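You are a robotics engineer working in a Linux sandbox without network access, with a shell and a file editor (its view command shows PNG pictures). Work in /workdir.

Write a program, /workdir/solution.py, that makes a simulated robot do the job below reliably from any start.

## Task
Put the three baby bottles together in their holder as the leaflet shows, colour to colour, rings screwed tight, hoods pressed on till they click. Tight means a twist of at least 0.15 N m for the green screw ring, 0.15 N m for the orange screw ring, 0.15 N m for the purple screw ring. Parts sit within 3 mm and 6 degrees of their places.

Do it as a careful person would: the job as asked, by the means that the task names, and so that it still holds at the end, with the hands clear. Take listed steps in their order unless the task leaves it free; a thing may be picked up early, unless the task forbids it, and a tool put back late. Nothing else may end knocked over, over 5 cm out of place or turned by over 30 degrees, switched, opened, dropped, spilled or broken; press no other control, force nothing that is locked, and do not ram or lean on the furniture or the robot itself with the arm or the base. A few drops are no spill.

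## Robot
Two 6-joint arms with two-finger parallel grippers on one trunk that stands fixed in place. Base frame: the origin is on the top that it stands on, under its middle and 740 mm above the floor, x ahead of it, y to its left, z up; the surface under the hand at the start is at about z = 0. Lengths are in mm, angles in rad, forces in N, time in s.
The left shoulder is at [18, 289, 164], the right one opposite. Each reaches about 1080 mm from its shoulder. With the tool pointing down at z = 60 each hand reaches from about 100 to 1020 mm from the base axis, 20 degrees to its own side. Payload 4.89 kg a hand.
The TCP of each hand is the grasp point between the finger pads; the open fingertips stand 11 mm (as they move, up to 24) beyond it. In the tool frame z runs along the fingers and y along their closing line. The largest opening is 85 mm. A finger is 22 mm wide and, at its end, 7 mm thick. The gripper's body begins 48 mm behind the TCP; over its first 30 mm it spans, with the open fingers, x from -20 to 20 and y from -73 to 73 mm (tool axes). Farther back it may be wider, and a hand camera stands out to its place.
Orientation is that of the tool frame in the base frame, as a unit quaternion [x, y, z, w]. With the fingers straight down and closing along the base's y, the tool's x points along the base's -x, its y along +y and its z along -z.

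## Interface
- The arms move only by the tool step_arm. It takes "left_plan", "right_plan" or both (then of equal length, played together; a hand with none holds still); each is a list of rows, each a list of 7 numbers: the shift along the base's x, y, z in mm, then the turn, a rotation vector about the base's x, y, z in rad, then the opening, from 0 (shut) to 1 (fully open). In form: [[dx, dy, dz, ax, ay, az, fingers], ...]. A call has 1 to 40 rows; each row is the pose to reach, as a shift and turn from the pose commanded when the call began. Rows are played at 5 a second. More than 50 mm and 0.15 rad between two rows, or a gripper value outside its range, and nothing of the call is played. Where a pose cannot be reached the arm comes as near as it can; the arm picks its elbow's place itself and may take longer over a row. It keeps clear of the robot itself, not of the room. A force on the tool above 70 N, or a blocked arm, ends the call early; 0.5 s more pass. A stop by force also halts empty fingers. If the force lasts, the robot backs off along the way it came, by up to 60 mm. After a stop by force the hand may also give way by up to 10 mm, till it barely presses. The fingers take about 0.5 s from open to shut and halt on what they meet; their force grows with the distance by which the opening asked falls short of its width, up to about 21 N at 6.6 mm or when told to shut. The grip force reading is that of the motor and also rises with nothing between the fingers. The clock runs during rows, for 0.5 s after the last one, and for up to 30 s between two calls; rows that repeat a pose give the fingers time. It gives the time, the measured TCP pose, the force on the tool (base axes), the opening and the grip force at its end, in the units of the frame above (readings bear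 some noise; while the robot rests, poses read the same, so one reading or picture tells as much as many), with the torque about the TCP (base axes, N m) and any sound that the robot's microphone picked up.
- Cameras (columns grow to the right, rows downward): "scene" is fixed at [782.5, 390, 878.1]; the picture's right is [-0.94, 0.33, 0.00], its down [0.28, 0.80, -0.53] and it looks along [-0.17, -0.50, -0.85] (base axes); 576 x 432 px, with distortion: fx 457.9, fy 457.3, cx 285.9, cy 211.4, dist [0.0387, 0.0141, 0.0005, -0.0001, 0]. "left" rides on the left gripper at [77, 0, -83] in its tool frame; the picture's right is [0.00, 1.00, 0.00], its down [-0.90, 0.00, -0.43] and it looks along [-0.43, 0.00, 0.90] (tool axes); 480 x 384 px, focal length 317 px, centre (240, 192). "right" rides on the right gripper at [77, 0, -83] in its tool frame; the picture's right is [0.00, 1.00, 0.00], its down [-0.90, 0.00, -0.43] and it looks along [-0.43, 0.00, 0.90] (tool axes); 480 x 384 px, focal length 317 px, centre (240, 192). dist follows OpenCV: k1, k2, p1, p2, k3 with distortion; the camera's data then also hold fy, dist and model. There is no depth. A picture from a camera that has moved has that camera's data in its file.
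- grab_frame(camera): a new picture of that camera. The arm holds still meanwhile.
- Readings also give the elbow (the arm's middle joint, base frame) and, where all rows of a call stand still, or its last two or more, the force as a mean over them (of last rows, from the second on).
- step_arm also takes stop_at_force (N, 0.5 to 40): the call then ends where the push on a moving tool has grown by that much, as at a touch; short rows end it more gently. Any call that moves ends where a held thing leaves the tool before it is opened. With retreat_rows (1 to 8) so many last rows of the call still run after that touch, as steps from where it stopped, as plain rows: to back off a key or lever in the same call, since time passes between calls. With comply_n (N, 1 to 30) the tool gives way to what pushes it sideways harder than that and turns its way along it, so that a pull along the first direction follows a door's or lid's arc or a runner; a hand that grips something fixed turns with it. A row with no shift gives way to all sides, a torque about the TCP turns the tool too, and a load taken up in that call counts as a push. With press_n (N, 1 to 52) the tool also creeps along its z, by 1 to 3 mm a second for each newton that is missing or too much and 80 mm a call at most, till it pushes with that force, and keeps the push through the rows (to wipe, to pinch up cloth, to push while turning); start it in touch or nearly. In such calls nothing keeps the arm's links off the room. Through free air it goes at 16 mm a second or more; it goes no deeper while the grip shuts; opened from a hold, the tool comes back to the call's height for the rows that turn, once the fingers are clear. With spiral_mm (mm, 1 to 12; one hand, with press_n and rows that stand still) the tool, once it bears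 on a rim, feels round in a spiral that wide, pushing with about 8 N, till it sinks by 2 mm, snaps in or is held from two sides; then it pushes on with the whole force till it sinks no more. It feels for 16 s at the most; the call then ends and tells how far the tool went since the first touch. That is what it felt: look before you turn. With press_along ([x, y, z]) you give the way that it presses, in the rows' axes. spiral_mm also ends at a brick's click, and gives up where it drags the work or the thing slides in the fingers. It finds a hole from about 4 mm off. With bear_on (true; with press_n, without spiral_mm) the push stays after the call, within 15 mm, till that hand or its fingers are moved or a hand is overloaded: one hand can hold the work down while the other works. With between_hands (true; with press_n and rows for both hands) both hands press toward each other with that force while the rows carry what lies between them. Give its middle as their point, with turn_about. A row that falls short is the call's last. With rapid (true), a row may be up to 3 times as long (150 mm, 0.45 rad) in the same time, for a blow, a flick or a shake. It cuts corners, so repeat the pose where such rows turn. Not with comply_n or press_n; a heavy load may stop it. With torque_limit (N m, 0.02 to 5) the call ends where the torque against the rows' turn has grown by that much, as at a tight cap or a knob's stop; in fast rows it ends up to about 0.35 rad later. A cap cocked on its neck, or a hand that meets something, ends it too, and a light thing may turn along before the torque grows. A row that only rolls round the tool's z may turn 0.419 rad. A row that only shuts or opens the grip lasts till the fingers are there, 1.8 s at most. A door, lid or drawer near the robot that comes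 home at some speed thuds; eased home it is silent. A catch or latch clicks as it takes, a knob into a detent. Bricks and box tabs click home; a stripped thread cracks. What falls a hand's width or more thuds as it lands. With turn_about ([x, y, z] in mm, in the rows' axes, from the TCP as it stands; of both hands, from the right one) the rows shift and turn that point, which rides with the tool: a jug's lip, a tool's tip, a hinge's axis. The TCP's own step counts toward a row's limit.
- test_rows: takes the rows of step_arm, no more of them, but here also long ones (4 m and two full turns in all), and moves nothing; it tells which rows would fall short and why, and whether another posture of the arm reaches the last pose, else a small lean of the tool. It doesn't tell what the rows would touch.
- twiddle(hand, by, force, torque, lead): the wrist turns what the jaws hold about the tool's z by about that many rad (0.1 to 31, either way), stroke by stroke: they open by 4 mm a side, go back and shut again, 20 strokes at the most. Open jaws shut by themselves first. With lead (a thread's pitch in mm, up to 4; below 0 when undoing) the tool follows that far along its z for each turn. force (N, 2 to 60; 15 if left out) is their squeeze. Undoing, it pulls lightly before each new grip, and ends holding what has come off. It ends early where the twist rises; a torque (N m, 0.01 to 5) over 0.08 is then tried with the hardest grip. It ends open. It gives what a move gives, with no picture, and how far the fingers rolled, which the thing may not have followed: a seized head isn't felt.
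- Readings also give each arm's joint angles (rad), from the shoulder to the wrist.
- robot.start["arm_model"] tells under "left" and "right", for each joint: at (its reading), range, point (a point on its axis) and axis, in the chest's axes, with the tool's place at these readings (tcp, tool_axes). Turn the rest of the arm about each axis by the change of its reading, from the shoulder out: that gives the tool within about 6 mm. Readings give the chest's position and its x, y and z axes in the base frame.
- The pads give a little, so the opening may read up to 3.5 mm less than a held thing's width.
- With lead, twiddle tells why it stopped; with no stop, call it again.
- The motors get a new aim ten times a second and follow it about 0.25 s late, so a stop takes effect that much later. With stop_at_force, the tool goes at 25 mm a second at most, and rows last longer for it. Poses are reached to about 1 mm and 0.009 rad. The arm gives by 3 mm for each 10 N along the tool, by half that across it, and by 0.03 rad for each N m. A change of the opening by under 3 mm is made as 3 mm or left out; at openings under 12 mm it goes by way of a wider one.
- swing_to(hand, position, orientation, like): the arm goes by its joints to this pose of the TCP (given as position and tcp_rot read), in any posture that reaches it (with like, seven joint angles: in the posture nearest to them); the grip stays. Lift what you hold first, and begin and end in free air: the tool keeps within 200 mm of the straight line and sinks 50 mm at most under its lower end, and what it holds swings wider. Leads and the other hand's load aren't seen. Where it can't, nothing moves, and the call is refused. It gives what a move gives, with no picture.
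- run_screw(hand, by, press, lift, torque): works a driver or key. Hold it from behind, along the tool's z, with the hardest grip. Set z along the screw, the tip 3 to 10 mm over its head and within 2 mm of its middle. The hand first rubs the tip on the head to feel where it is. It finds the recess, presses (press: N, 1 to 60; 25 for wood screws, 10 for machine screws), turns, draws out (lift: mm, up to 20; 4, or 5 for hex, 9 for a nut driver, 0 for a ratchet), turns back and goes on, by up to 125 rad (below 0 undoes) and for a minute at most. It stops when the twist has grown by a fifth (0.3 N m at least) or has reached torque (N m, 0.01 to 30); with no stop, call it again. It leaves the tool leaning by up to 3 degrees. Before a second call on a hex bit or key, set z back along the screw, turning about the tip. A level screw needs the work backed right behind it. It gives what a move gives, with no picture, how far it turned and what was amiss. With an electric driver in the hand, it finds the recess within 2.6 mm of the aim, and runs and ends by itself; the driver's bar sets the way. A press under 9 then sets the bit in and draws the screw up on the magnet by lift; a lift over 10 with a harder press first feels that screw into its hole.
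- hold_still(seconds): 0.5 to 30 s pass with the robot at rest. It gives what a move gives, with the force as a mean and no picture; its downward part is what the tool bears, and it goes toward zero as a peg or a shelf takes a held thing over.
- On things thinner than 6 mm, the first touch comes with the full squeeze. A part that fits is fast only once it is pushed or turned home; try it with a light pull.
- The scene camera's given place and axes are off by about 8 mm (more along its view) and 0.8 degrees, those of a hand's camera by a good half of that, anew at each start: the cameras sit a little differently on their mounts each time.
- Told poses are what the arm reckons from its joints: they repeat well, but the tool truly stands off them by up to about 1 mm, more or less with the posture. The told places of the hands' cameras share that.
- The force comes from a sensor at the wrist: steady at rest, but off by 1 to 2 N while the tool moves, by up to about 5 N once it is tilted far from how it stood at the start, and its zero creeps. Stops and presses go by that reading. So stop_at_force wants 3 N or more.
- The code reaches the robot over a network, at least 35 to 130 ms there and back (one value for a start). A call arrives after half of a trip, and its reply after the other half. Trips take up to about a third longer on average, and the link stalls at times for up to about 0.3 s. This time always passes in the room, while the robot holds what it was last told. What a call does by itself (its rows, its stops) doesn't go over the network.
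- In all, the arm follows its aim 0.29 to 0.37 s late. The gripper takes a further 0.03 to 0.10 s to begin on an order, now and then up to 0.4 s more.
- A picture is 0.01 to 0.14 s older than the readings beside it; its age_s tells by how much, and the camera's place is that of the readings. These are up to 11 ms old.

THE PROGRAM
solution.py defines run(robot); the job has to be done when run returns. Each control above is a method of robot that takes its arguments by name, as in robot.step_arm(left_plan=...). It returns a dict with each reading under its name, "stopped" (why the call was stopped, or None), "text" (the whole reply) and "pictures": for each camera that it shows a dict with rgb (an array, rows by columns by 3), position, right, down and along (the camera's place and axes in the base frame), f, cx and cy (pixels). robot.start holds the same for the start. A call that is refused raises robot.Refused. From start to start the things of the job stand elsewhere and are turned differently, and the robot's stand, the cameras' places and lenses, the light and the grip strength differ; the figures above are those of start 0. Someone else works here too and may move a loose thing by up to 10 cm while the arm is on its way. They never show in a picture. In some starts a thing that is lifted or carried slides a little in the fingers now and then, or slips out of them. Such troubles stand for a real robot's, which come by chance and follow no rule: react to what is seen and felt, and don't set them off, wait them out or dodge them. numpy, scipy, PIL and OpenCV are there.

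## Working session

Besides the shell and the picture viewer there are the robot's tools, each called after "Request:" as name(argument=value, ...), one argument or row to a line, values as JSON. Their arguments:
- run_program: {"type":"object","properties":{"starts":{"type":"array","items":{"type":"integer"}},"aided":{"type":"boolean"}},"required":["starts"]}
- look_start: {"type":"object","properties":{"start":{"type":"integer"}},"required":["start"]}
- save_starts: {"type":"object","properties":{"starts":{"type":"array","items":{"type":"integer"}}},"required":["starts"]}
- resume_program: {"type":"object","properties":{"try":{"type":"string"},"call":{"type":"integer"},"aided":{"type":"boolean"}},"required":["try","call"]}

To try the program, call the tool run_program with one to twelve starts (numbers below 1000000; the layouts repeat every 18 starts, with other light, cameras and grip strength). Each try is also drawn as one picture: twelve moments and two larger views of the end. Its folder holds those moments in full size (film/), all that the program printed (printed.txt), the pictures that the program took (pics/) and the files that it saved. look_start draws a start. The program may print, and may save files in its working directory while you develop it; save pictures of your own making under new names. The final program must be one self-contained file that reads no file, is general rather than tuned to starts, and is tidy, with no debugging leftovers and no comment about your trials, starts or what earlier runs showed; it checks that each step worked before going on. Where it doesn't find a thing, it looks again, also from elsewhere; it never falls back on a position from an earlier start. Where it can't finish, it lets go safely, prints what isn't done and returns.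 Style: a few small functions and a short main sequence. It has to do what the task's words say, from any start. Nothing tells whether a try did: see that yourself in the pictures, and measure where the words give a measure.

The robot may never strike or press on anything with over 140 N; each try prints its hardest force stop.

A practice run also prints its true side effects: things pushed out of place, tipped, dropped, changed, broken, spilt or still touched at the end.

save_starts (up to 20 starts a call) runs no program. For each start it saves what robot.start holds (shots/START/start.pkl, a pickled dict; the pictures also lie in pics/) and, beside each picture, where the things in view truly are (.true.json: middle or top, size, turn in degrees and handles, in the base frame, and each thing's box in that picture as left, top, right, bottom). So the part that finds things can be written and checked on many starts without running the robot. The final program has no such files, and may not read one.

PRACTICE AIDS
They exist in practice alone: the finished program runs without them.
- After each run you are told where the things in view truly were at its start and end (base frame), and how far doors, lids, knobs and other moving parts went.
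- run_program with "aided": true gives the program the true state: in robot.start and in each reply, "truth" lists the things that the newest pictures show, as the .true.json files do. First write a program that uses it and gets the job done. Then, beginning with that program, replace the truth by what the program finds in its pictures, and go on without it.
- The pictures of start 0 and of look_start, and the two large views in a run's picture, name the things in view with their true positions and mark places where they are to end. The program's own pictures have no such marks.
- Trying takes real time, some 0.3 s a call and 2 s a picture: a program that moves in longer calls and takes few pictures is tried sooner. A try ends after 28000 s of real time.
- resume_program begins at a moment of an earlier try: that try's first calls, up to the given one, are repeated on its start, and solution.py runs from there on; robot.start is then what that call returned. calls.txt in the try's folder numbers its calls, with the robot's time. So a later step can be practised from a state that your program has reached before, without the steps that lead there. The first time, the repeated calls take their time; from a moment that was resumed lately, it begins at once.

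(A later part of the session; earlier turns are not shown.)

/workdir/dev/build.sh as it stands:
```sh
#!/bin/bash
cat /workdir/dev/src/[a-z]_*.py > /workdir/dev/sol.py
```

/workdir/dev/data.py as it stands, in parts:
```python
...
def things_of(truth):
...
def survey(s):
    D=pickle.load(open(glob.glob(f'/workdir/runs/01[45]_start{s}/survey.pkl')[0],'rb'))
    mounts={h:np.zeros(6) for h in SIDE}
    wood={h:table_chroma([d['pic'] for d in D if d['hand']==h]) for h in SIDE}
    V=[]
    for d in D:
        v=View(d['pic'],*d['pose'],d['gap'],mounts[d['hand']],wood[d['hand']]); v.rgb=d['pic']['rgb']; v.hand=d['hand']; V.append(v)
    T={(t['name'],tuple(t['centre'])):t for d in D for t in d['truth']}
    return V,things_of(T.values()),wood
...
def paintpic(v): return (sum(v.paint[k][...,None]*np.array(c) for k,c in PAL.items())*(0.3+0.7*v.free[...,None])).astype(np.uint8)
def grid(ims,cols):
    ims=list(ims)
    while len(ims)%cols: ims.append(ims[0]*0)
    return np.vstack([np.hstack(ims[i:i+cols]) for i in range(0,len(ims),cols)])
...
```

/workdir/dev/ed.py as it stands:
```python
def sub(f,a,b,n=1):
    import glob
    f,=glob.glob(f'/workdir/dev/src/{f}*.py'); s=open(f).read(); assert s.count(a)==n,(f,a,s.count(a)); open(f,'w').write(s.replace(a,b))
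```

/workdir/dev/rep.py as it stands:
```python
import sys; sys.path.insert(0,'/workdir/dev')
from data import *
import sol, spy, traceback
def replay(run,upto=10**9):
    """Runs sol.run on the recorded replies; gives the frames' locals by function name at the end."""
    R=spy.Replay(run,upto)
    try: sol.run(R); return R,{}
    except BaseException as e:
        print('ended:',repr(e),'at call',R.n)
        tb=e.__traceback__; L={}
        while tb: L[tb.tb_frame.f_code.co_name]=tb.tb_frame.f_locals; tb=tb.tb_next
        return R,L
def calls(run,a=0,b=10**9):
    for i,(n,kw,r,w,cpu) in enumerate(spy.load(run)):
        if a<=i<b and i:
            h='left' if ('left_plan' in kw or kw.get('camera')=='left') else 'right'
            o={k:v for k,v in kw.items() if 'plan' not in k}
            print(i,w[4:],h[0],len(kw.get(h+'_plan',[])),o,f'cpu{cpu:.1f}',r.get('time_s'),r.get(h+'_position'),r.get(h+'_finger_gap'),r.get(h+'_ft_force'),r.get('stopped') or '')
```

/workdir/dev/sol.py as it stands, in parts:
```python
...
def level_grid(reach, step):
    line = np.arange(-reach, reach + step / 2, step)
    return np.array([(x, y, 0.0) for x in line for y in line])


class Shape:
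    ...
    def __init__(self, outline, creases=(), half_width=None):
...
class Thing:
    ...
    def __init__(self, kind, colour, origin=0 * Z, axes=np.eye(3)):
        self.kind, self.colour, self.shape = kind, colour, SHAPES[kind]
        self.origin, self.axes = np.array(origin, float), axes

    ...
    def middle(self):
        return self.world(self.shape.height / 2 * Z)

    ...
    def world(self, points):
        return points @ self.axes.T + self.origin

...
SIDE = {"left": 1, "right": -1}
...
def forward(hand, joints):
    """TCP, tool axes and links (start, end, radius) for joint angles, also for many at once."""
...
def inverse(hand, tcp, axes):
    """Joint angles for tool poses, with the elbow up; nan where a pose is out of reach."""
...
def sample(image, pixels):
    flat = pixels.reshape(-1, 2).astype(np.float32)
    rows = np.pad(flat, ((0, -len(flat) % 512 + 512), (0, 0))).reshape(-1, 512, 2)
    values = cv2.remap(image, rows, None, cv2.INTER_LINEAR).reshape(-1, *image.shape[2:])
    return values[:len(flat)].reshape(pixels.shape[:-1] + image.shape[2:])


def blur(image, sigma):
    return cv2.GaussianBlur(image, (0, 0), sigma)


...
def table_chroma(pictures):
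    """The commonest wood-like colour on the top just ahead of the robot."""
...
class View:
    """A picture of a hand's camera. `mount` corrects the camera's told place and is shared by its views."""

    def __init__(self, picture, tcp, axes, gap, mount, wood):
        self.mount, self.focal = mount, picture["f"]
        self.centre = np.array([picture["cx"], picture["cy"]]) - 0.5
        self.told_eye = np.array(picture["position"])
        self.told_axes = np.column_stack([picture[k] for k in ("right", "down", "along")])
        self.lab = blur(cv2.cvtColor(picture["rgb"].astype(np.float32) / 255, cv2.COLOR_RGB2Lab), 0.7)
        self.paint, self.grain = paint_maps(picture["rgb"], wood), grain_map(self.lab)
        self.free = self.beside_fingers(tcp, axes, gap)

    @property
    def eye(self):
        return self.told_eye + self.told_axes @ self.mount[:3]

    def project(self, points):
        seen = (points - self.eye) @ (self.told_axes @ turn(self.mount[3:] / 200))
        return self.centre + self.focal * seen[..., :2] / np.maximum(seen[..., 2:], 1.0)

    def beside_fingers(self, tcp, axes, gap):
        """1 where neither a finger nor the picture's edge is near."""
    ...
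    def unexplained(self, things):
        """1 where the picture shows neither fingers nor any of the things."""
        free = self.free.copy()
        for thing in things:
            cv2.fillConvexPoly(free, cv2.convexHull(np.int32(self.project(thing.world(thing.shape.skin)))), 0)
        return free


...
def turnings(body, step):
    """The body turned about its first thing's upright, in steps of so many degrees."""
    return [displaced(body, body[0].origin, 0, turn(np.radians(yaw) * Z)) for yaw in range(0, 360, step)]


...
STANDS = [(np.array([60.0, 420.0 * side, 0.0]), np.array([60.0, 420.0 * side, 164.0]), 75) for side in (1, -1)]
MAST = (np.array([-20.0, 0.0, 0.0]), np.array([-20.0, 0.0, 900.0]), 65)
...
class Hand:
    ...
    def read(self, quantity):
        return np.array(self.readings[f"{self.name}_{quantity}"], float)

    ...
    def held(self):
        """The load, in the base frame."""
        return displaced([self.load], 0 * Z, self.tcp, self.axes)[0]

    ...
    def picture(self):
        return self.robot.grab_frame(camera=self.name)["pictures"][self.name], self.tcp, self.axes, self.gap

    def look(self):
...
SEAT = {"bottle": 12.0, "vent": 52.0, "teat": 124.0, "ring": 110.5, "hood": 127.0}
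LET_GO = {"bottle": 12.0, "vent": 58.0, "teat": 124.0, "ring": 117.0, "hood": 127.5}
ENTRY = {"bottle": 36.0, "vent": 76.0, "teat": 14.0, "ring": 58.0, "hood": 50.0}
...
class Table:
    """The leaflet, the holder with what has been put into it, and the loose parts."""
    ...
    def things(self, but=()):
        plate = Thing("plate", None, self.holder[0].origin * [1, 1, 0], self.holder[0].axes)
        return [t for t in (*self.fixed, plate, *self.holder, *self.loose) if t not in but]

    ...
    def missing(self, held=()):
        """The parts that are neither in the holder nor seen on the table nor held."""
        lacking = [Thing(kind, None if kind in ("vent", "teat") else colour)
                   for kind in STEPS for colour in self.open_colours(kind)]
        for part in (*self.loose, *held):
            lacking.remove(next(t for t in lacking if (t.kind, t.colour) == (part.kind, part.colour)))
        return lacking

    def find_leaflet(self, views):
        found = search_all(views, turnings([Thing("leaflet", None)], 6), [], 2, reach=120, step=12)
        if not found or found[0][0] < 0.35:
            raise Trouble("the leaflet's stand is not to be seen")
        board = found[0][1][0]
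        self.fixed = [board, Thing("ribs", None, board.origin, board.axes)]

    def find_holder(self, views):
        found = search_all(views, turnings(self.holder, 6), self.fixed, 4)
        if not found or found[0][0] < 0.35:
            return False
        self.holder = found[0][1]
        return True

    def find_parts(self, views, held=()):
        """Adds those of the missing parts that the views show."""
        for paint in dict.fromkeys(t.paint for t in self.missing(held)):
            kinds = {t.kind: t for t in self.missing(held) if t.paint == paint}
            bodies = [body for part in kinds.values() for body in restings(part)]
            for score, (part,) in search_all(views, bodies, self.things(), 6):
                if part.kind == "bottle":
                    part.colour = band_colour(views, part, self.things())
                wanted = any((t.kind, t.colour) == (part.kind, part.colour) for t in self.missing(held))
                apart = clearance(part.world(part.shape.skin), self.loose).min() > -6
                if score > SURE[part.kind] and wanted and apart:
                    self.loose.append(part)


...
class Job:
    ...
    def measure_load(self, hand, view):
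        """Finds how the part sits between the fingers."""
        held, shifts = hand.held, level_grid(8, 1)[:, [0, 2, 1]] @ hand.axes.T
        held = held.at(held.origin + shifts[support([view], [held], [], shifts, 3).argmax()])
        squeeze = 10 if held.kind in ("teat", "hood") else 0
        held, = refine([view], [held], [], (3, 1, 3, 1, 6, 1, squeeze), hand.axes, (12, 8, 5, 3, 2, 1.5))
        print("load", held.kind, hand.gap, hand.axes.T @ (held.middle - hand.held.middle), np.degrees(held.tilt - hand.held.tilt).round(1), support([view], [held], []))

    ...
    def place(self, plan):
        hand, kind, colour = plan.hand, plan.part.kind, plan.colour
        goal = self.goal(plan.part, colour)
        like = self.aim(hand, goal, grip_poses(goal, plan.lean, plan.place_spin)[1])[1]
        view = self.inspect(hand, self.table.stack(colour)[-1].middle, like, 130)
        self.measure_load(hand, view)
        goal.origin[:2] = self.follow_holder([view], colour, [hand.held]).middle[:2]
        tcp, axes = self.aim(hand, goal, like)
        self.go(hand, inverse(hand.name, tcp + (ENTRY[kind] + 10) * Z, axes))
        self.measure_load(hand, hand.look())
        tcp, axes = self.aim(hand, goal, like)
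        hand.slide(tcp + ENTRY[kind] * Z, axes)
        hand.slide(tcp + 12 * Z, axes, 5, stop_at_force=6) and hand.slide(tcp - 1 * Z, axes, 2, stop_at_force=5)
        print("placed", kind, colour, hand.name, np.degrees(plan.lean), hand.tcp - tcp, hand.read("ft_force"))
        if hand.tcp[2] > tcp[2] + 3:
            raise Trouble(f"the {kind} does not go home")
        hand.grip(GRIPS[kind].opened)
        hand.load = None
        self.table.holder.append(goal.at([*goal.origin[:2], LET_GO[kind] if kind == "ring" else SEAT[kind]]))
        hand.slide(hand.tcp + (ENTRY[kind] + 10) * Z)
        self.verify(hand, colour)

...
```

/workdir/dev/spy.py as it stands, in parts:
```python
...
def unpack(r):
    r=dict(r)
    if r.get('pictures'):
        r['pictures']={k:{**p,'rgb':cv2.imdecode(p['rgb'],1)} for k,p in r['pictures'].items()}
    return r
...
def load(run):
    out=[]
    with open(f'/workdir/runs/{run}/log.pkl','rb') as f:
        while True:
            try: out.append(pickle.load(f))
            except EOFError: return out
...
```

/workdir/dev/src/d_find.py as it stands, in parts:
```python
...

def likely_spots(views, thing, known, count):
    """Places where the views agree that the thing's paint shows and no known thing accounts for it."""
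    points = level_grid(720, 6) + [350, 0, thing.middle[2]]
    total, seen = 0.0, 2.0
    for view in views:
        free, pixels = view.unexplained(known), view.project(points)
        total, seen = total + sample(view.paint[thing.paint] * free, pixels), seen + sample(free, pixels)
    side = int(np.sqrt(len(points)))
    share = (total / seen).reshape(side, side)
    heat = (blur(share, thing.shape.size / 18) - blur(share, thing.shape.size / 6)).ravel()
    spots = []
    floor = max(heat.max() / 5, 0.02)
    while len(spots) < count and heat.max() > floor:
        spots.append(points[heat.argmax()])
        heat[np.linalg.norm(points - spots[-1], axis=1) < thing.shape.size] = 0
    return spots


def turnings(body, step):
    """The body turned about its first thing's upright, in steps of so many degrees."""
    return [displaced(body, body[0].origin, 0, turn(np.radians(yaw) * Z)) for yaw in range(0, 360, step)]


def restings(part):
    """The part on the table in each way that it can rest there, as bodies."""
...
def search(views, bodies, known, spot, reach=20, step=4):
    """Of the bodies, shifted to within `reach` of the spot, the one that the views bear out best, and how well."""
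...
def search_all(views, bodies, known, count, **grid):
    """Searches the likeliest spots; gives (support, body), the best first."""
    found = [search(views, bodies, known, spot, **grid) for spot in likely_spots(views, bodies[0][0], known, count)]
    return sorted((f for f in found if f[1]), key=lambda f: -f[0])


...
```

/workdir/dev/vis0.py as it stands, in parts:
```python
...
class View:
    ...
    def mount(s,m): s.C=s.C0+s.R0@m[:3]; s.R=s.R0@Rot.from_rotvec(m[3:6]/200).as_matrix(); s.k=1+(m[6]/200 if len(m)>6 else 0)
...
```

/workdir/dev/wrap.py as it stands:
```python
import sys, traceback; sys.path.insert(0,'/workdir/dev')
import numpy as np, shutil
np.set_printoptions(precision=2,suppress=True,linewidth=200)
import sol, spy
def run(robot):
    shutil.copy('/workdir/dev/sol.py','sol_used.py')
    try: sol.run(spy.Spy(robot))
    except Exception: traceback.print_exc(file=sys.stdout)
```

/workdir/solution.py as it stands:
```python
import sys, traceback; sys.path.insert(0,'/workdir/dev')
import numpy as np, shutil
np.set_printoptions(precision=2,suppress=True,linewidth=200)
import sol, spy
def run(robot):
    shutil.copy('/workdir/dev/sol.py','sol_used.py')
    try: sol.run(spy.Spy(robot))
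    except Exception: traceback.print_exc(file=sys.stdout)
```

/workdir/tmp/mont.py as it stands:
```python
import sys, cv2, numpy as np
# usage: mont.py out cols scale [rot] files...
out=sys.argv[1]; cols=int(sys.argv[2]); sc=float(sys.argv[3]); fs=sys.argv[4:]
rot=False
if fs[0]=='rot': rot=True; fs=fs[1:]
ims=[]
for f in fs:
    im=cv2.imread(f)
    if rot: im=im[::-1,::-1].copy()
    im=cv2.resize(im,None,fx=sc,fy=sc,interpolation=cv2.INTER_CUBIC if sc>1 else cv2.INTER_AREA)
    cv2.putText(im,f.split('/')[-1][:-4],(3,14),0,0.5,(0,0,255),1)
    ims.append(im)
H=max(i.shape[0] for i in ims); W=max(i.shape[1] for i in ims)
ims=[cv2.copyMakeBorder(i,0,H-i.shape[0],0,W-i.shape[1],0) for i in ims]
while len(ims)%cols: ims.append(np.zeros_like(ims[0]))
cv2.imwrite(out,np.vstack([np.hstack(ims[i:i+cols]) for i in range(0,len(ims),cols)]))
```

View /workdir/tmp/m.png

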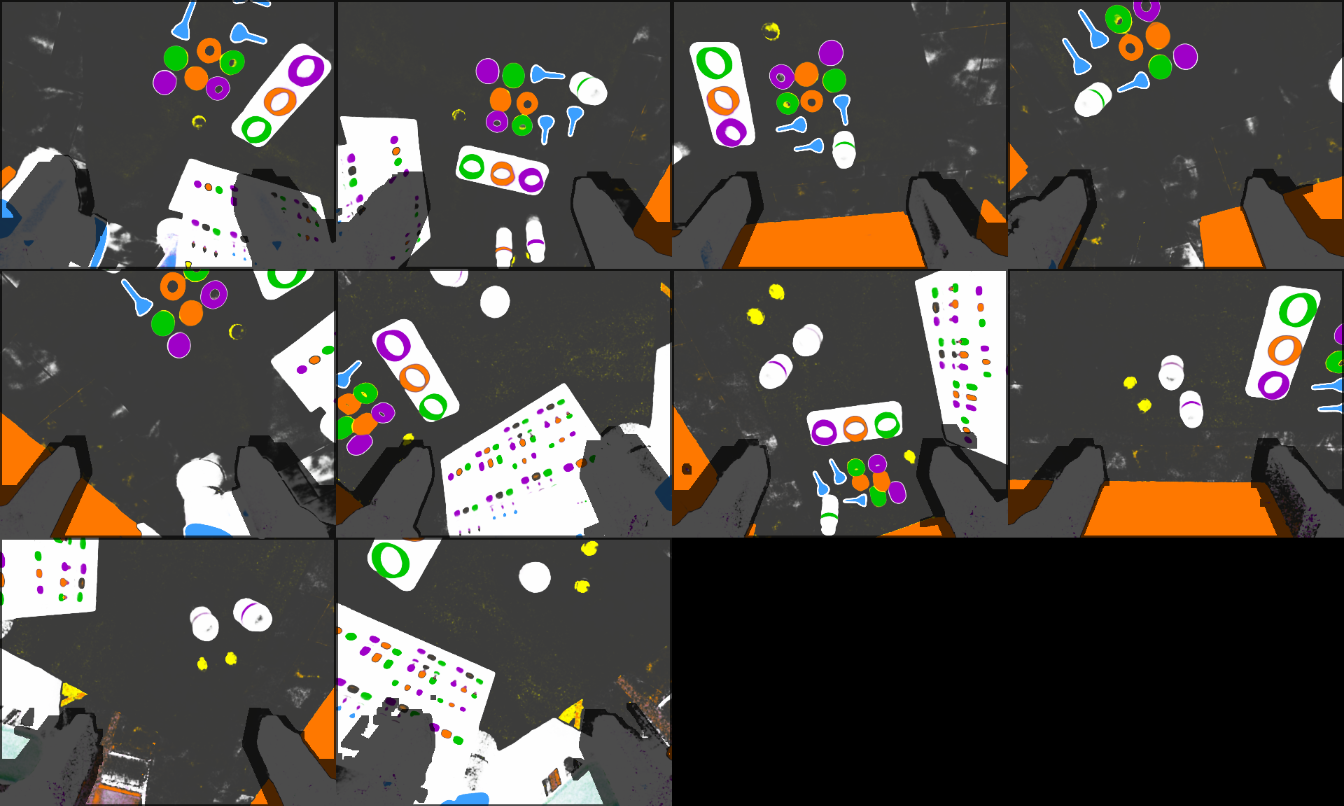

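```bash
cd /workdir; python - <<'E'
import sys; sys.path.insert(0,'dev')
from ed import sub
s=open('dev/src/d_find.py').read()
a=s.index('def likely_spots'); b=s.index('def turnings')
s=s[:a]+'''def likely_spots(views, things, known, count):
    """Places where the views agree that something like one of the things shows and is not yet accounted for."""
    points = level_grid(600, 6) + [400, 0, np.median([t.middle[2] for t in things])]
    total, seen = 0.0, 1.0
    for view in views:
        free, pixels = view.unexplained(known), view.project(points)
        total, seen = total + sample(view.paint[things[0].paint] * free, pixels), seen + sample(free, pixels)
    side, size = int(np.sqrt(len(points))), things[0].shape.size
    share = (total / seen).reshape(side, side)
    plan = np.vstack([t.world(t.shape.skin) - t.middle for t in things])[:, :2]
    kernel = blur(np.histogram2d(*plan.T, bins=99, range=[(-297, 297)] * 2)[0] / len(plan), 1.0)
    heat = (cv2.filter2D(share, -1, kernel) - blur(share, size / 4)).ravel() * (points[:, 0] < 800)
    spots, floor = [], max(heat.max() / 6, 0.02)
    while len(spots) < count and heat.max() > floor:
        spots.append(points[heat.argmax()])
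        heat[np.linalg.norm(points - spots[-1], axis=1) < size] = 0
    return spots


'''+s[b:]
s=s.replace('''    found = [search(views, bodies, known, spot, **grid) for spot in likely_spots(views, bodies[0][0], known, count)]
''','''    spots = likely_spots(views, [body[0] for body in bodies], known, count)
    found = [search(views, bodies, known, spot, **grid) for spot in spots]
''')
open('dev/src/d_find.py','w').write(s)
E
dev/build.sh
cat >> dev/rep.py <<'E'
def all_truth(log,a=0,b=10**9):
    seen={}
    for l in log[a:b]:
        for t in l[2].get('truth',[]): seen[(t['name'],tuple(t['centre']))]=t
    return things_of(seen.values())
def views_of(run,mounts=None):
    """Every picture of a run as a View (with .n, .where, .hand, .truth, .tcp, .axes, .gap, .rgb)."""
    log=spy.load(run); st=dict(log[0][2]); raw=[]
    for i,(n,kw,r,w,cpu) in enumerate(log[1:],1):
        if n=='grab_frame':
            h=kw['camera']
            if h=='scene': continue
            raw.append((i,w,h,spy.unpack(r)['pictures'][h],np.array(st[h+'_position']),Rotation.from_quat(st[h+'_tcp_rot']).as_matrix(),st[h+'_finger_gap'],r.get('truth')))
        else: st.update(r)
    wood={h:table_chroma([x[3] for x in raw if x[2]==h][:5]) for h in SIDE}
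    mounts=mounts or {h:np.zeros(6) for h in SIDE}; V=[]
    for i,w,h,p,tcp,axes,gap,truth in raw:
        v=View(p,tcp,axes,gap,mounts[h],wood[h]); v.n,v.where,v.hand,v.truth,v.tcp,v.axes,v.gap,v.rgb=i,w,h,truth,tcp,axes,gap,p['rgb']; V.append(v)
    return V
E
cat > tmp/a.py <<'E'
import sys; sys.path.insert(0,'/workdir/dev')
from rep import *
import time
for run,m in (('018_start1',([ 0.87,  3.99,  2.65, -1.15, -2.  ,  1.06],[ 3.36,  0.95, -4.86,  0.02, -0.05, -0.93])),('018_start27',([ 7.28,  0.05, -6.9 , -0.78, -1.79, -0.42],[ 2.6 , -3.77, -0.98, -1.39, -0.83,  1.04])),('018_start18',([0]*6,[0]*6))):
    V=[v for v in views_of(run,dict(zip(SIDE,np.array(m,float)))) if 'survey' in v.where]
    T=all_truth(spy.load(run),0,V[-1].n+1)
    tb=Table(); t0=time.time(); tb.find_leaflet(V); print(tb.fixed[0].origin,time.time()-t0); print(tb.find_holder(V),tb.holder[0].origin,time.time()-t0)
    for paint in dict.fromkeys(t.paint for t in tb.missing()):
        kinds = {t.kind: t for t in tb.missing() if t.paint == paint}
        bodies = [body for part in kinds.values() for body in restings(part)]
        print(paint,'truth',[t.middle[:2].tolist() for t in T if t.paint==paint and t.kind!='socket'])
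        for score,(part,) in search_all(V,bodies,tb.things(),6):
            print('   ',part.kind,round(score,2),part.middle,np.degrees(part.tilt).round())
    print(time.time()-t0)
E
time python tmp/a.py
```

```text
[ 280.45 -200.78    0.  ] 4.478570938110352
True [ 501.72 -112.33   12.  ] 16.737927675247192
white truth [[651.0, 253.0], [665.0, -255.0], [666.0, -409.0]]
    bottle 0.79 [651.65 252.32  55.  ] 0.0
    bottle 0.79 [ 667.42 -410.38   55.  ] 0.0
    bottle 0.37 [ 152.82 -536.04   27.  ] 90.0
    bottle 0.32 [108.76 429.91  55.  ] 0.0
    bottle 0.31 [ 239.47 -597.23   27.  ] 90.0
    bottle 0.3 [30.13  1.59 27.  ] 90.0
blue truth [[670.0, 91.0], [613.0, 137.0], [573.0, 243.0]]
    vent 0.8 [573.41 242.62  11.82] 79.0
    vent 0.8 [670.07  90.46  11.82] 79.0
    vent 0.37 [-168.72  233.91   11.82] 79.0
    vent 0.36 [-202.22  246.98   11.82] 79.0
    vent 0.33 [676.46 147.52  11.82] 79.0
    vent 0.22 [-107.17  611.12   11.82] 79.0
amber truth [[669.0, -328.0], [588.0, -328.0], [462.0, 106.0]]
    teat 0.54 [462.55 105.97  22.  ] 0.0
    teat 0.54 [462.34 105.87  22.  ] 0.0
    teat 0.53 [ 587.7  -329.43   22.  ] 0.0
    teat 0.49 [ 671.52 -328.78   22.  ] 0.0
    teat 0.31 [ 298.87 -589.33   11.48] 110.0
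    teat 0.29 [ 299.06 -590.42   11.48] 110.0
green truth [[540.0, 110.0], [495.0, 230.0]]
    ring 0.89 [540.08 110.45  11.  ] 0.0
    ring 0.88 [539.84 110.3   11.  ] 0.0
    hood 0.88 [495.   229.77  23.  ] 0.0
    hood 0.88 [494.99 229.77  23.  ] 0.0
    ring 0.47 [537.66  94.42  24.5 ] 90.0
    ring 0.39 [496.64 214.99  24.5 ] 90.0
orange truth [[540.0, 170.0], [475.0, 170.0]]
    hood 0.87 [474.78 170.09  23.  ] 0.0
    hood 0.84 [474.74 170.49  23.  ] 0.0
    ring 0.81 [540.04 170.26  11.  ] 0.0
    hood 0.55 [477.12 160.89  23.  ] 180.0
    ring 0.43 [482.18 156.78  24.5 ] 90.0
    ring 0.23 [819.9  15.1  24.5] 90.0
purple truth [[381.0, 117.0], [435.0, 230.0]]
    hood 0.91 [434.96 229.84  23.  ] 0.0
    ring 0.89 [380.4  116.58  11.  ] 0.0
    ring 0.89 [380.35 116.64  11.  ] 0.0
    hood 0.88 [434.85 229.84  23.  ] 0.0
    hood 0.88 [434.85 229.84  23.  ] 0.0
    hood 0.88 [434.85 229.84  23.  ] 0.0
37.4629693031311
[ 193.89 -220.76   -0.  ] 0.4728860855102539
True [393.17  19.1   12.  ] 9.796023607254028
white truth [[219.0, 373.0], [528.0, -94.0], [591.0, -7.0]]
    bottle 0.7 [591.5   -5.51  55.  ] 0.0
    bottle 0.37 [-7.32 24.64 27.  ] 90.0
    bottle 0.34 [ 93.84 419.05  27.  ] 90.0
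    bottle 0.32 [ 523.68 -532.94   27.  ] 90.0
    bottle 0.29 [ 565.5  -578.14   27.  ] 90.0
    bottle 0.26 [ 19.41 471.65  55.  ] 180.0
blue truth [[291.0, 309.0], [265.0, 253.0], [183.0, 282.0]]
    vent 0.84 [289.53 308.47  11.82] 79.0
    vent 0.83 [181.45 281.02  11.82] 79.0
    vent 0.4 [247.42 296.25  11.82] 79.0
    vent 0.29 [ -94.12 -602.75   11.82] 79.0
    vent 0.25 [-155.29 -556.38   11.82] 79.0
    vent 0.24 [-154.43 -557.41   11.82] 79.0
amber truth [[661.0, -109.0], [599.0, -151.0], [96.0, 96.0]]
    teat 0.49 [ 661.38 -106.51   22.  ] 0.0
    teat 0.47 [ 661.99 -106.58   22.  ] 0.0
    teat 0.35 [ 599.64 -142.56   22.  ] 0.0
    teat 0.34 [94.3  97.68 22.  ] 0.0
    teat 0.19 [ 531.06 -490.83   22.  ] 0.0
    teat 0.16 [ 549.84 -488.32   11.48] 110.0
green truth [[362.0, 225.0], [117.0, 230.0]]
    ring 0.85 [361.61 226.51  11.  ] 0.0
    hood 0.7 [114.6  229.78  23.  ] 0.0
    hood 0.7 [114.58 229.77  23.  ] 0.0
    hood 0.62 [125.61 225.95  24.7 ] 90.0
    ring 0.55 [111.16 233.3   24.5 ] 90.0
    ring 0.52 [360.81 211.48  24.5 ] 90.0
orange truth [[211.0, 205.0], [145.0, 173.0]]
    ring 0.81 [210.  204.8  11. ] 0.0
    hood 0.69 [143.21 172.85  23.  ] 0.0
    ring 0.34 [-156.   302.    24.5] 90.0
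    ring 0.33 [-221.93  171.31   24.5 ] 90.0
    ring 0.3 [-52.09 562.71  24.5 ] 90.0
    ring 0.28 [-13.91 620.04  11.  ] 0.0
purple truth [[187.0, 131.0], [63.0, 194.0]]
    ring 0.8 [185.79 131.36  11.  ] 0.0
    ring 0.8 [185.86 131.08  11.  ] 0.0
    hood 0.75 [ 61.22 193.94  23.  ] 0.0
    hood 0.7 [ 61.59 194.34  23.  ] 0.0
    hood 0.63 [ 71.44 187.88  24.7 ] 90.0
    ring 0.54 [197.17 120.24  24.5 ] 90.0
26.964635133743286
[ 210.42 -147.15    0.  ] 2.151420831680298
True [504.66 -34.5   12.  ] 11.431336879730225
white truth [[655.0, 236.0], [558.0, -289.0], [648.0, -242.0]]
    bottle 0.69 [645.49 231.77  55.  ] 180.0
    bottle 0.56 [ 640.35 -238.27   55.  ] 0.0
    bottle 0.34 [-61.37 504.68  27.  ] 90.0
    bottle 0.33 [106.26 443.59  55.  ] 0.0
    bottle 0.3 [ 250.73 -605.07   27.  ] 90.0
    bottle 0.27 [ 165.4  -540.08   27.  ] 90.0
blue truth [[664.0, 137.0], [601.0, 102.0], [575.0, 243.0]]
    vent 0.37 [-142.42 -600.39   11.82] 79.0
    vent 0.34 [-186.04 -491.5    11.82] 79.0
    vent 0.29 [-140.19  614.03   11.82] 79.0
    vent 0.26 [-149.11 -565.29   11.82] 79.0
    vent 0.25 [-164.49  528.17   11.82] 79.0
    vent 0.24 [-180.58  516.72   11.82] 79.0
amber truth [[664.0, -360.0], [600.0, -395.0], [378.0, 107.0]]
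    teat 0.25 [ 670.79 -354.97   22.  ] 0.0
    teat 0.25 [372.18 103.28  22.  ] 0.0
    teat 0.25 [ 306.14 -601.43   11.48] 110.0
    teat 0.24 [ 596.05 -387.23   22.  ] 0.0
    teat 0.24 [ 305.69 -600.81   11.48] 110.0
    teat 0.17 [ 324.67 -603.28   11.48] 110.0
green truth [[540.0, 110.0], [495.0, 230.0]]
    hood 0.61 [492.71 228.39  23.  ] 180.0
    hood 0.61 [492.84 227.95  23.  ] 180.0
    hood 0.59 [492.12 231.16  23.  ] 180.0
    hood 0.59 [492.95 228.6   23.  ] 180.0
    ring 0.56 [534.94 103.61  11.  ] 0.0
    hood 0.56 [534.12 114.98  23.  ] 180.0
orange truth [[540.0, 170.0], [475.0, 170.0]]
    hood 0.63 [534.87 169.84  23.  ] 180.0
    hood 0.55 [468.54 171.12  23.  ] 0.0
    hood 0.55 [468.43 170.94  23.  ] 0.0
    hood 0.45 [478.2  171.38  23.  ] 0.0
    ring 0.39 [471.23 162.48  24.5 ] 90.0
    ring 0.25 [ 12.88 531.62  24.5 ] 90.0
purple truth [[475.0, 110.0], [435.0, 230.0]]
    hood 0.63 [472.03 116.68  23.  ] 180.0
    ring 0.62 [470.06 104.23  11.  ] 0.0
    hood 0.59 [434.41 230.76  23.  ] 180.0
    hood 0.59 [434.41 230.55  23.  ] 180.0
    hood 0.57 [430.73 224.56  23.  ] 0.0
    hood 0.54 [433.89 234.86  23.  ] 0.0
28.32276439666748
real	1m40.455s
user	1m39.716s
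sys	0m0.917s
```

```bash
cd /workdir; cat > tmp/a.py <<'E'
import json,glob,numpy as np
P=[]
for f in sorted(glob.glob('shots/*/pics/*.true.json')):
    d=json.load(open(f)); d=d['things'] if isinstance(d,dict) and 'things' in d else d
    for t in d:
        c=t.get('centre') or t.get('middle'); P.append((t['name'].split()[-1],*c[:2]))
for k in sorted({p[0] for p in P}):
    a=np.array([p[1:] for p in P if p[0]==k]); print(k,a.min(0),a.max(0))
E
python tmp/a.py; python - <<'E'
import sys; sys.path.insert(0,'/workdir/dev')
import spy
l=spy.load('018_start1'); print(l[0][2].keys()); print(l[1][2]['text']); print(l[0][2]['pictures']['scene'].keys())
E
ls shots; python tmp/mont.py tmp/m.png 4 0.66 shots/{2,3,5,7,9,10,12,13,14,15,16,17}/pics/000_scene.png
```

```text
bottle [ 219. -439.] [678. 373.]
holder [ 380. -137.] [580.  67.]
hood [63. 43.] [503. 256.]
ring [187.  42.] [679. 250.]
teat [  96. -395.] [678. 171.]
tube [153.  61.] [679. 312.]
dict_keys(['stopped', 'text', 'time_s', 'left_position', 'left_tcp_rot', 'left_ft_force', 'left_moment', 'left_finger_gap', 'left_grasp_force', 'left_joint angles', 'left_elbow', 'right_position', 'right_tcp_rot', 'right_ft_force', 'right_moment', 'right_finger_gap', 'right_grasp_force', 'right_joint angles', 'right_elbow', 'chest position', 'chest axes', 'truth', 'pictures', 'arm_model'])
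time_s: 3.4
left_position: [492.1, 150.8, 379.5]
left_tcp_rot: [0.684, 0.73, 0.001, 0.001]
left_ft_force: [0.6, 0.0, 0.5]
left_moment: [0.02, 0.08, 0.0]
left_finger_gap: 85.2
left_grasp_force: 0.1
left_joint angles: [0.291, 0.0, 0.0, 1.489, 1.491, 1.571, -1.216]
left_elbow: [57.9, 413.1, 589.0]
right_position: [500.3, -254.2, 351.5]
right_tcp_rot: [0.0, 1.0, 0.0, 0.001]
right_ft_force: [0.1, 0.0, 0.1]
right_moment: [0.0, 0.01, 0.0]
right_finger_gap: 85.2
right_grasp_force: 0.1
right_joint angles: [0.072, -0.098, 0.0, 1.651, 1.555, 1.571, 0.07]
right_elbow: [18.0, -416.1, 587.1]
left joints allow a turn about the tool's z of: [1.745, -4.189]
chest position: [-0.1, 0.1, 163.9]
chest axes: [[1.0, 0.0, 0.0], [0.0, 1.0, 0.0], [0.0, 0.0, 1.0]]
dict_keys(['position', 'right', 'down', 'along', 'f', 'cx', 'cy', 'fy', 'dist', 'model', 'age_s', 'rgb'])
0
1
10
11
12
13
14
15
16
17
2
3
4
5
6
7
8
9
```

View /workdir/tmp/m.png

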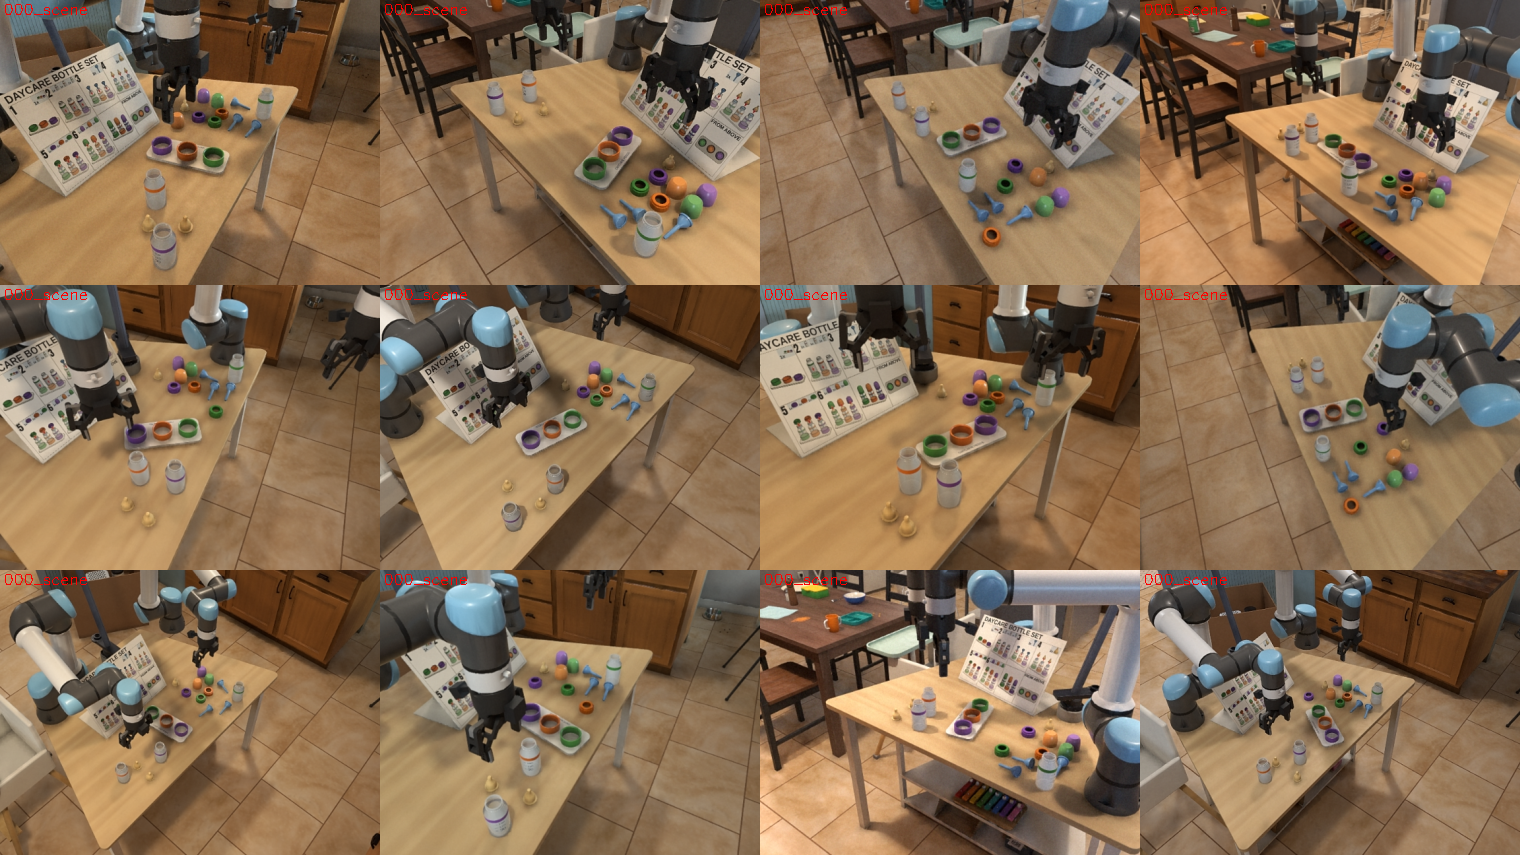

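```bash
cd /workdir; python - <<'E'
import sys; sys.path.insert(0,'dev')
from ed import sub
s=open('dev/src/d_find.py').read()
a=s.index('def likely_spots'); b=s.index('def turnings')
s=s[:a]+'''def footprint(thing, cell):
    """A filter that answers to the thing as seen from above, against a bare rim round it."""
    side = 2 * int(thing.shape.size / cell) + 9
    plan = (thing.world(thing.shape.skin) - thing.middle)[:, :2] / cell + side / 2
    inside = np.histogram2d(*plan.T, bins=side, range=[(0, side)] * 2)[0] > 0
    rim = cv2.dilate(np.uint8(inside), np.ones((7, 7))) - cv2.dilate(np.uint8(inside), np.ones((3, 3)))
    return inside / inside.sum() - rim / rim.sum()


def likely_spots(views, things, known, count):
    """Places where the views agree that something like one of the things shows and is not yet accounted for."""
    points = level_grid(600, 5) + [400, 0, things[0].middle[2]]
    total, seen = 0.0, 1.0
    for view in views:
        free, pixels = view.unexplained(known), view.project(points)
        total, seen = total + sample(view.paint[things[0].paint] * free, pixels), seen + sample(free, pixels)
    share = (total / seen).reshape(241, 241)
    heat = np.max([cv2.filter2D(share, -1, footprint(t, 5)) for t in things], 0).ravel() * on_table(points)
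    spots = []
    while len(spots) < count and heat.max() > 0.06:
        spots.append(points[heat.argmax()])
        heat[np.linalg.norm(points - spots[-1], axis=1) < things[0].shape.size] = 0
    return spots


def on_table(points):
    return (points[..., 0] > 0) & (points[..., 0] < 760) & (np.abs(points[..., 1]) < 540)


'''+s[b:]
open('dev/src/d_find.py','w').write(s)
sub('c','''    def __init__(self, picture, tcp, axes, gap, mount, wood):''','''    def __init__(self, picture, tcp, axes, gap, links, mount, wood):''')
sub('c','''        self.free = self.beside_fingers(tcp, axes, gap)
''','''        self.free = self.beside_fingers(tcp, axes, gap)
        for start, end, radius in links:
            points = np.linspace(start, end, 40)
            for depth, pixel in zip((points - self.eye) @ self.told_axes[:, 2], self.project(points)):
                if depth > 150:
                    cv2.circle(self.free, np.int32(pixel), int(self.focal * radius / depth), 0, -1)
''')
sub('c','"""A picture of a hand\'s camera. `mount` corrects the camera\'s told place and is shared by its views."""','''"""A picture of a hand's camera, less the robot. `mount` corrects the told place and is shared by the camera's views."""''')
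sub('f','''        return self.robot.grab_frame(camera=self.name)["pictures"][self.name], self.tcp, self.axes, self.gap
''','''        links = [link for name in SIDE for link in forward(name, np.delete(self.readings[f"{name}_joint angles"], 2))[2][:4]]
        picture = self.robot.grab_frame(camera=self.name)["pictures"][self.name]
        return picture, self.tcp, self.axes, self.gap, [*links, *STANDS, MAST]
''')
s=open('dev/rep.py').read()
s=s.replace("st[h+'_finger_gap'],r.get('truth')))","st[h+'_finger_gap'],r.get('truth'),[l for name in SIDE for l in forward(name,np.delete(st[name+'_joint angles'],2))[2][:4]]+STANDS+[MAST]))").replace("gap,truth in raw","gap,truth,links in raw").replace("gap,mounts[h]","gap,links,mounts[h]")
open('dev/rep.py','w').write(s)
s=open('dev/data.py').read()
s=s.replace("d['gap'],mounts","d['gap'],STANDS+[MAST]+forward(d['hand'],inverse(d['hand'],*d['pose']))[2][:4],mounts")
open('dev/data.py','w').write(s)
E
dev/build.sh
cat > tmp/a.py <<'E'
import sys; sys.path.insert(0,'/workdir/dev')
from rep import *
import time
l=spy.load('018_start1')[60][2]
for h in SIDE: print(l[h+'_joint angles'],inverse(h,np.array(l[h+'_position']),Rotation.from_quat(l[h+'_tcp_rot']).as_matrix()))
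for run,m in (('018_start1',([ 0.87,  3.99,  2.65, -1.15, -2.  ,  1.06],[ 3.36,  0.95, -4.86,  0.02, -0.05, -0.93])),('018_start27',([ 7.28,  0.05, -6.9 , -0.78, -1.79, -0.42],[ 2.6 , -3.77, -0.98, -1.39, -0.83,  1.04])),('018_start18',([0]*6,[0]*6))):
    V=[v for v in views_of(run,dict(zip(SIDE,np.array(m,float)))) if 'survey' in v.where]
    T=all_truth(spy.load(run),0,V[-1].n+1)
    tb=Table(); t0=time.time(); tb.find_leaflet(V); print(tb.fixed[0].origin,time.time()-t0); print(tb.find_holder(V),tb.holder[0].origin,time.time()-t0)
    print('holder',np.array(likely_spots(V,[tb.holder[0]],tb.fixed,5))[:,:2].tolist())
    for paint in dict.fromkeys(t.paint for t in tb.missing()):
        kinds = {t.kind: t for t in tb.missing() if t.paint == paint}
        bodies = [body for part in kinds.values() for body in restings(part)]
        print(paint,'truth',[t.middle[:2].tolist() for t in T if t.paint==paint and t.kind!='socket'])
        print('    ',np.array(likely_spots(V,[b[0] for b in bodies],tb.things(),6))[:,:2].tolist())
    print(time.time()-t0)
    if run=='018_start27': cv2.imwrite('tmp/m.png',cv2.resize(grid([paintpic(v) for v in V],5),None,fx=.6,fy=.6))
E
time python tmp/a.py
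```

```text
[0.058, 0.438, 0.0, 1.754, 2.196, 1.573, -0.007] [ 0.06  0.44  1.75  2.2   1.57 -0.01]
[0.066, -0.599, 0.0, 1.499, 0.899, 1.569, 0.002] [ 0.07 -0.6   1.5   0.9   1.57 -0.  ]
[ 281.01 -199.78    0.  ] 2.6035048961639404
True [ 501.73 -112.33   12.  ] 16.255982160568237
holder [[505.0, -110.0], [550.0, 160.0], [495.0, 165.0], [460.0, 160.0], [495.0, -55.0]]
white truth [[651.0, 253.0], [665.0, -255.0], [666.0, -409.0]]
     [[665.0, -410.0], [675.0, 260.0], [685.0, -255.0], [80.0, -520.0], [215.0, -530.0], [145.0, -510.0]]
blue truth [[670.0, 91.0], [613.0, 137.0], [573.0, 243.0]]
     [[670.0, 95.0], [615.0, 140.0], [575.0, 245.0], [680.0, 140.0], [535.0, 230.0], [545.0, 275.0]]
amber truth [[669.0, -328.0], [588.0, -328.0], [462.0, 106.0]]
     [[465.0, 100.0], [585.0, -325.0], [665.0, -325.0], [450.0, 125.0], [450.0, 75.0], [480.0, 75.0]]
green truth [[540.0, 110.0], [495.0, 230.0]]
     [[540.0, 110.0], [495.0, 230.0], [505.0, 255.0], [530.0, 85.0], [550.0, 135.0], [505.0, 205.0]]
orange truth [[540.0, 170.0], [475.0, 170.0]]
     [[540.0, 170.0], [475.0, 170.0], [465.0, 195.0], [485.0, 145.0], [550.0, 145.0], [505.0, 170.0]]
purple truth [[381.0, 117.0], [435.0, 230.0]]
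     [[380.0, 115.0], [435.0, 230.0], [425.0, 255.0], [390.0, 140.0], [445.0, 205.0], [390.0, 90.0]]
18.020800590515137
[ 194.19 -220.43    0.  ] 3.898184061050415
True [393.17  19.1   12.  ] 16.115540027618408
holder [[390.0, 20.0], [225.0, 200.0], [145.0, 185.0], [180.0, 190.0], [145.0, 150.0]]
white truth [[219.0, 373.0], [528.0, -94.0], [591.0, -7.0]]
     [[525.0, -95.0], [590.0, -5.0], [195.0, 385.0], [480.0, -520.0], [260.0, 365.0], [225.0, 535.0]]
blue truth [[291.0, 309.0], [265.0, 253.0], [183.0, 282.0]]
     [[285.0, 315.0], [180.0, 280.0], [260.0, 255.0], [135.0, 270.0], [165.0, 240.0], [265.0, 355.0]]
amber truth [[661.0, -109.0], [599.0, -151.0], [96.0, 96.0]]
     [[655.0, -105.0], [590.0, -140.0], [605.0, -165.0], [630.0, -90.0], [535.0, -480.0], [575.0, -165.0]]
green truth [[362.0, 225.0], [117.0, 230.0]]
     [[360.0, 225.0], [120.0, 230.0], [95.0, 240.0], [370.0, 250.0], [70.0, 250.0], [370.0, 200.0]]
orange truth [[211.0, 205.0], [145.0, 173.0]]
     [[210.0, 205.0], [140.0, 175.0], [110.0, 180.0], [165.0, 165.0], [235.0, 195.0], [200.0, 230.0]]
purple truth [[187.0, 131.0], [63.0, 194.0]]
     [[185.0, 130.0], [60.0, 190.0], [35.0, 200.0], [210.0, 120.0], [85.0, 180.0], [160.0, 140.0]]
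17.752687692642212
[ 211.16 -148.38    0.  ] 2.5715973377227783
True [503.84 -33.88  12.  ] 13.018160820007324
holder [[505.0, -35.0], [490.0, 170.0], [545.0, 160.0], [455.0, 170.0], [10.0, 505.0]]
white truth [[655.0, 236.0], [558.0, -289.0], [648.0, -242.0]]
     [[555.0, -285.0], [645.0, 230.0], [640.0, -235.0], [105.0, -510.0], [245.0, -535.0], [170.0, -515.0]]
blue truth [[664.0, 137.0], [601.0, 102.0], [575.0, 243.0]]
     [[595.0, 125.0], [575.0, 245.0], [660.0, 160.0], [540.0, 220.0], [535.0, 265.0], [580.0, 165.0]]
amber truth [[664.0, -360.0], [600.0, -395.0], [378.0, 107.0]]
     [[660.0, -355.0], [600.0, -390.0], [375.0, 100.0], [635.0, -340.0], [575.0, -375.0], [365.0, 130.0]]
green truth [[540.0, 110.0], [495.0, 230.0]]
     [[535.0, 110.0], [495.0, 230.0], [485.0, 255.0], [545.0, 85.0], [485.0, 205.0], [545.0, 135.0]]
orange truth [[540.0, 170.0], [475.0, 170.0]]
     [[470.0, 170.0], [540.0, 170.0], [5.0, 535.0], [460.0, 195.0], [480.0, 145.0], [500.0, 170.0]]
purple truth [[475.0, 110.0], [435.0, 230.0]]
     [[430.0, 230.0], [470.0, 110.0], [420.0, 255.0], [440.0, 205.0], [480.0, 135.0], [480.0, 85.0]]
14.638915061950684
real	0m59.533s
user	0m58.834s
sys	0m0.934s
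```

View /workdir/tmp/m.png

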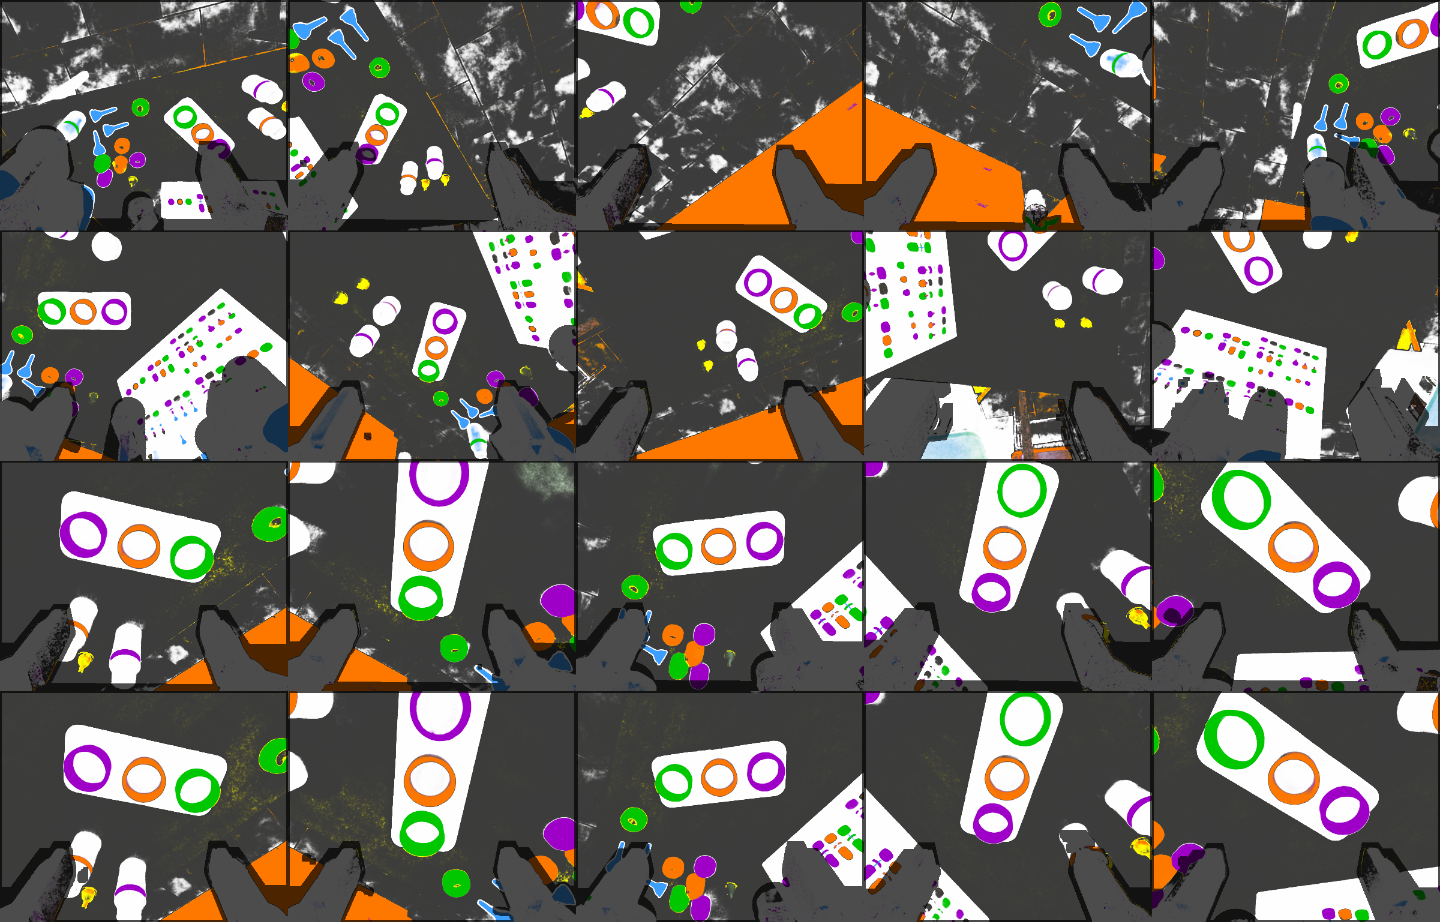

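```bash
cd /workdir; python - <<'E'
import sys; sys.path.insert(0,'dev')
from ed import sub
sub('g','''            for score, (part,) in search_all(views, bodies, self.things(), 6):''','''            for score, (part,) in search_all(views, bodies, self.things(), 5, reach=8 + bodies[0][0].shape.size // 3):''')
sub('g','''turnings(self.holder, 6), self.fixed, 4)''','''turnings(self.holder, 6), self.fixed, 3, reach=16)''')
sub('g','''"vent": 58.0, "teat": 124.0, "ring": 117.0''','''"vent": 62.5, "teat": 124.0, "ring": 117.0''')
sub('g','''        print("load", held.kind''','''        DEV(hand=hand.name, mount=hand.mount.copy(), load=(hand.load.kind, hand.load.colour, hand.load.origin.copy(), hand.load.axes.copy()), view=view)
        print("load", held.kind''')
sub('g','''def run(robot):''','''def DEV(**kw): pass


def run(robot):''')
sub('g','''        if hand.tcp[2] > tcp[2] + 3:''','''        if hand.tcp[2] > tcp[2] + 4:''')
s=open('dev/wrap.py').read()
s=s.replace("    try: sol.run(spy.Spy(robot))","""    r=spy.Spy(robot); f=open('dev.pkl','wb')
    def dev(**kw):
        kw.pop('view',None); pickle.dump(dict(kw,n=r.n),f); f.flush()
    sol.DEV=dev
    try: sol.run(r)""").replace("shutil\n","shutil, pickle\n",1)
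open('dev/wrap.py','w').write(s)
E
dev/build.sh; cp dev/wrap.py solution.py
```

```text
(no output)
```

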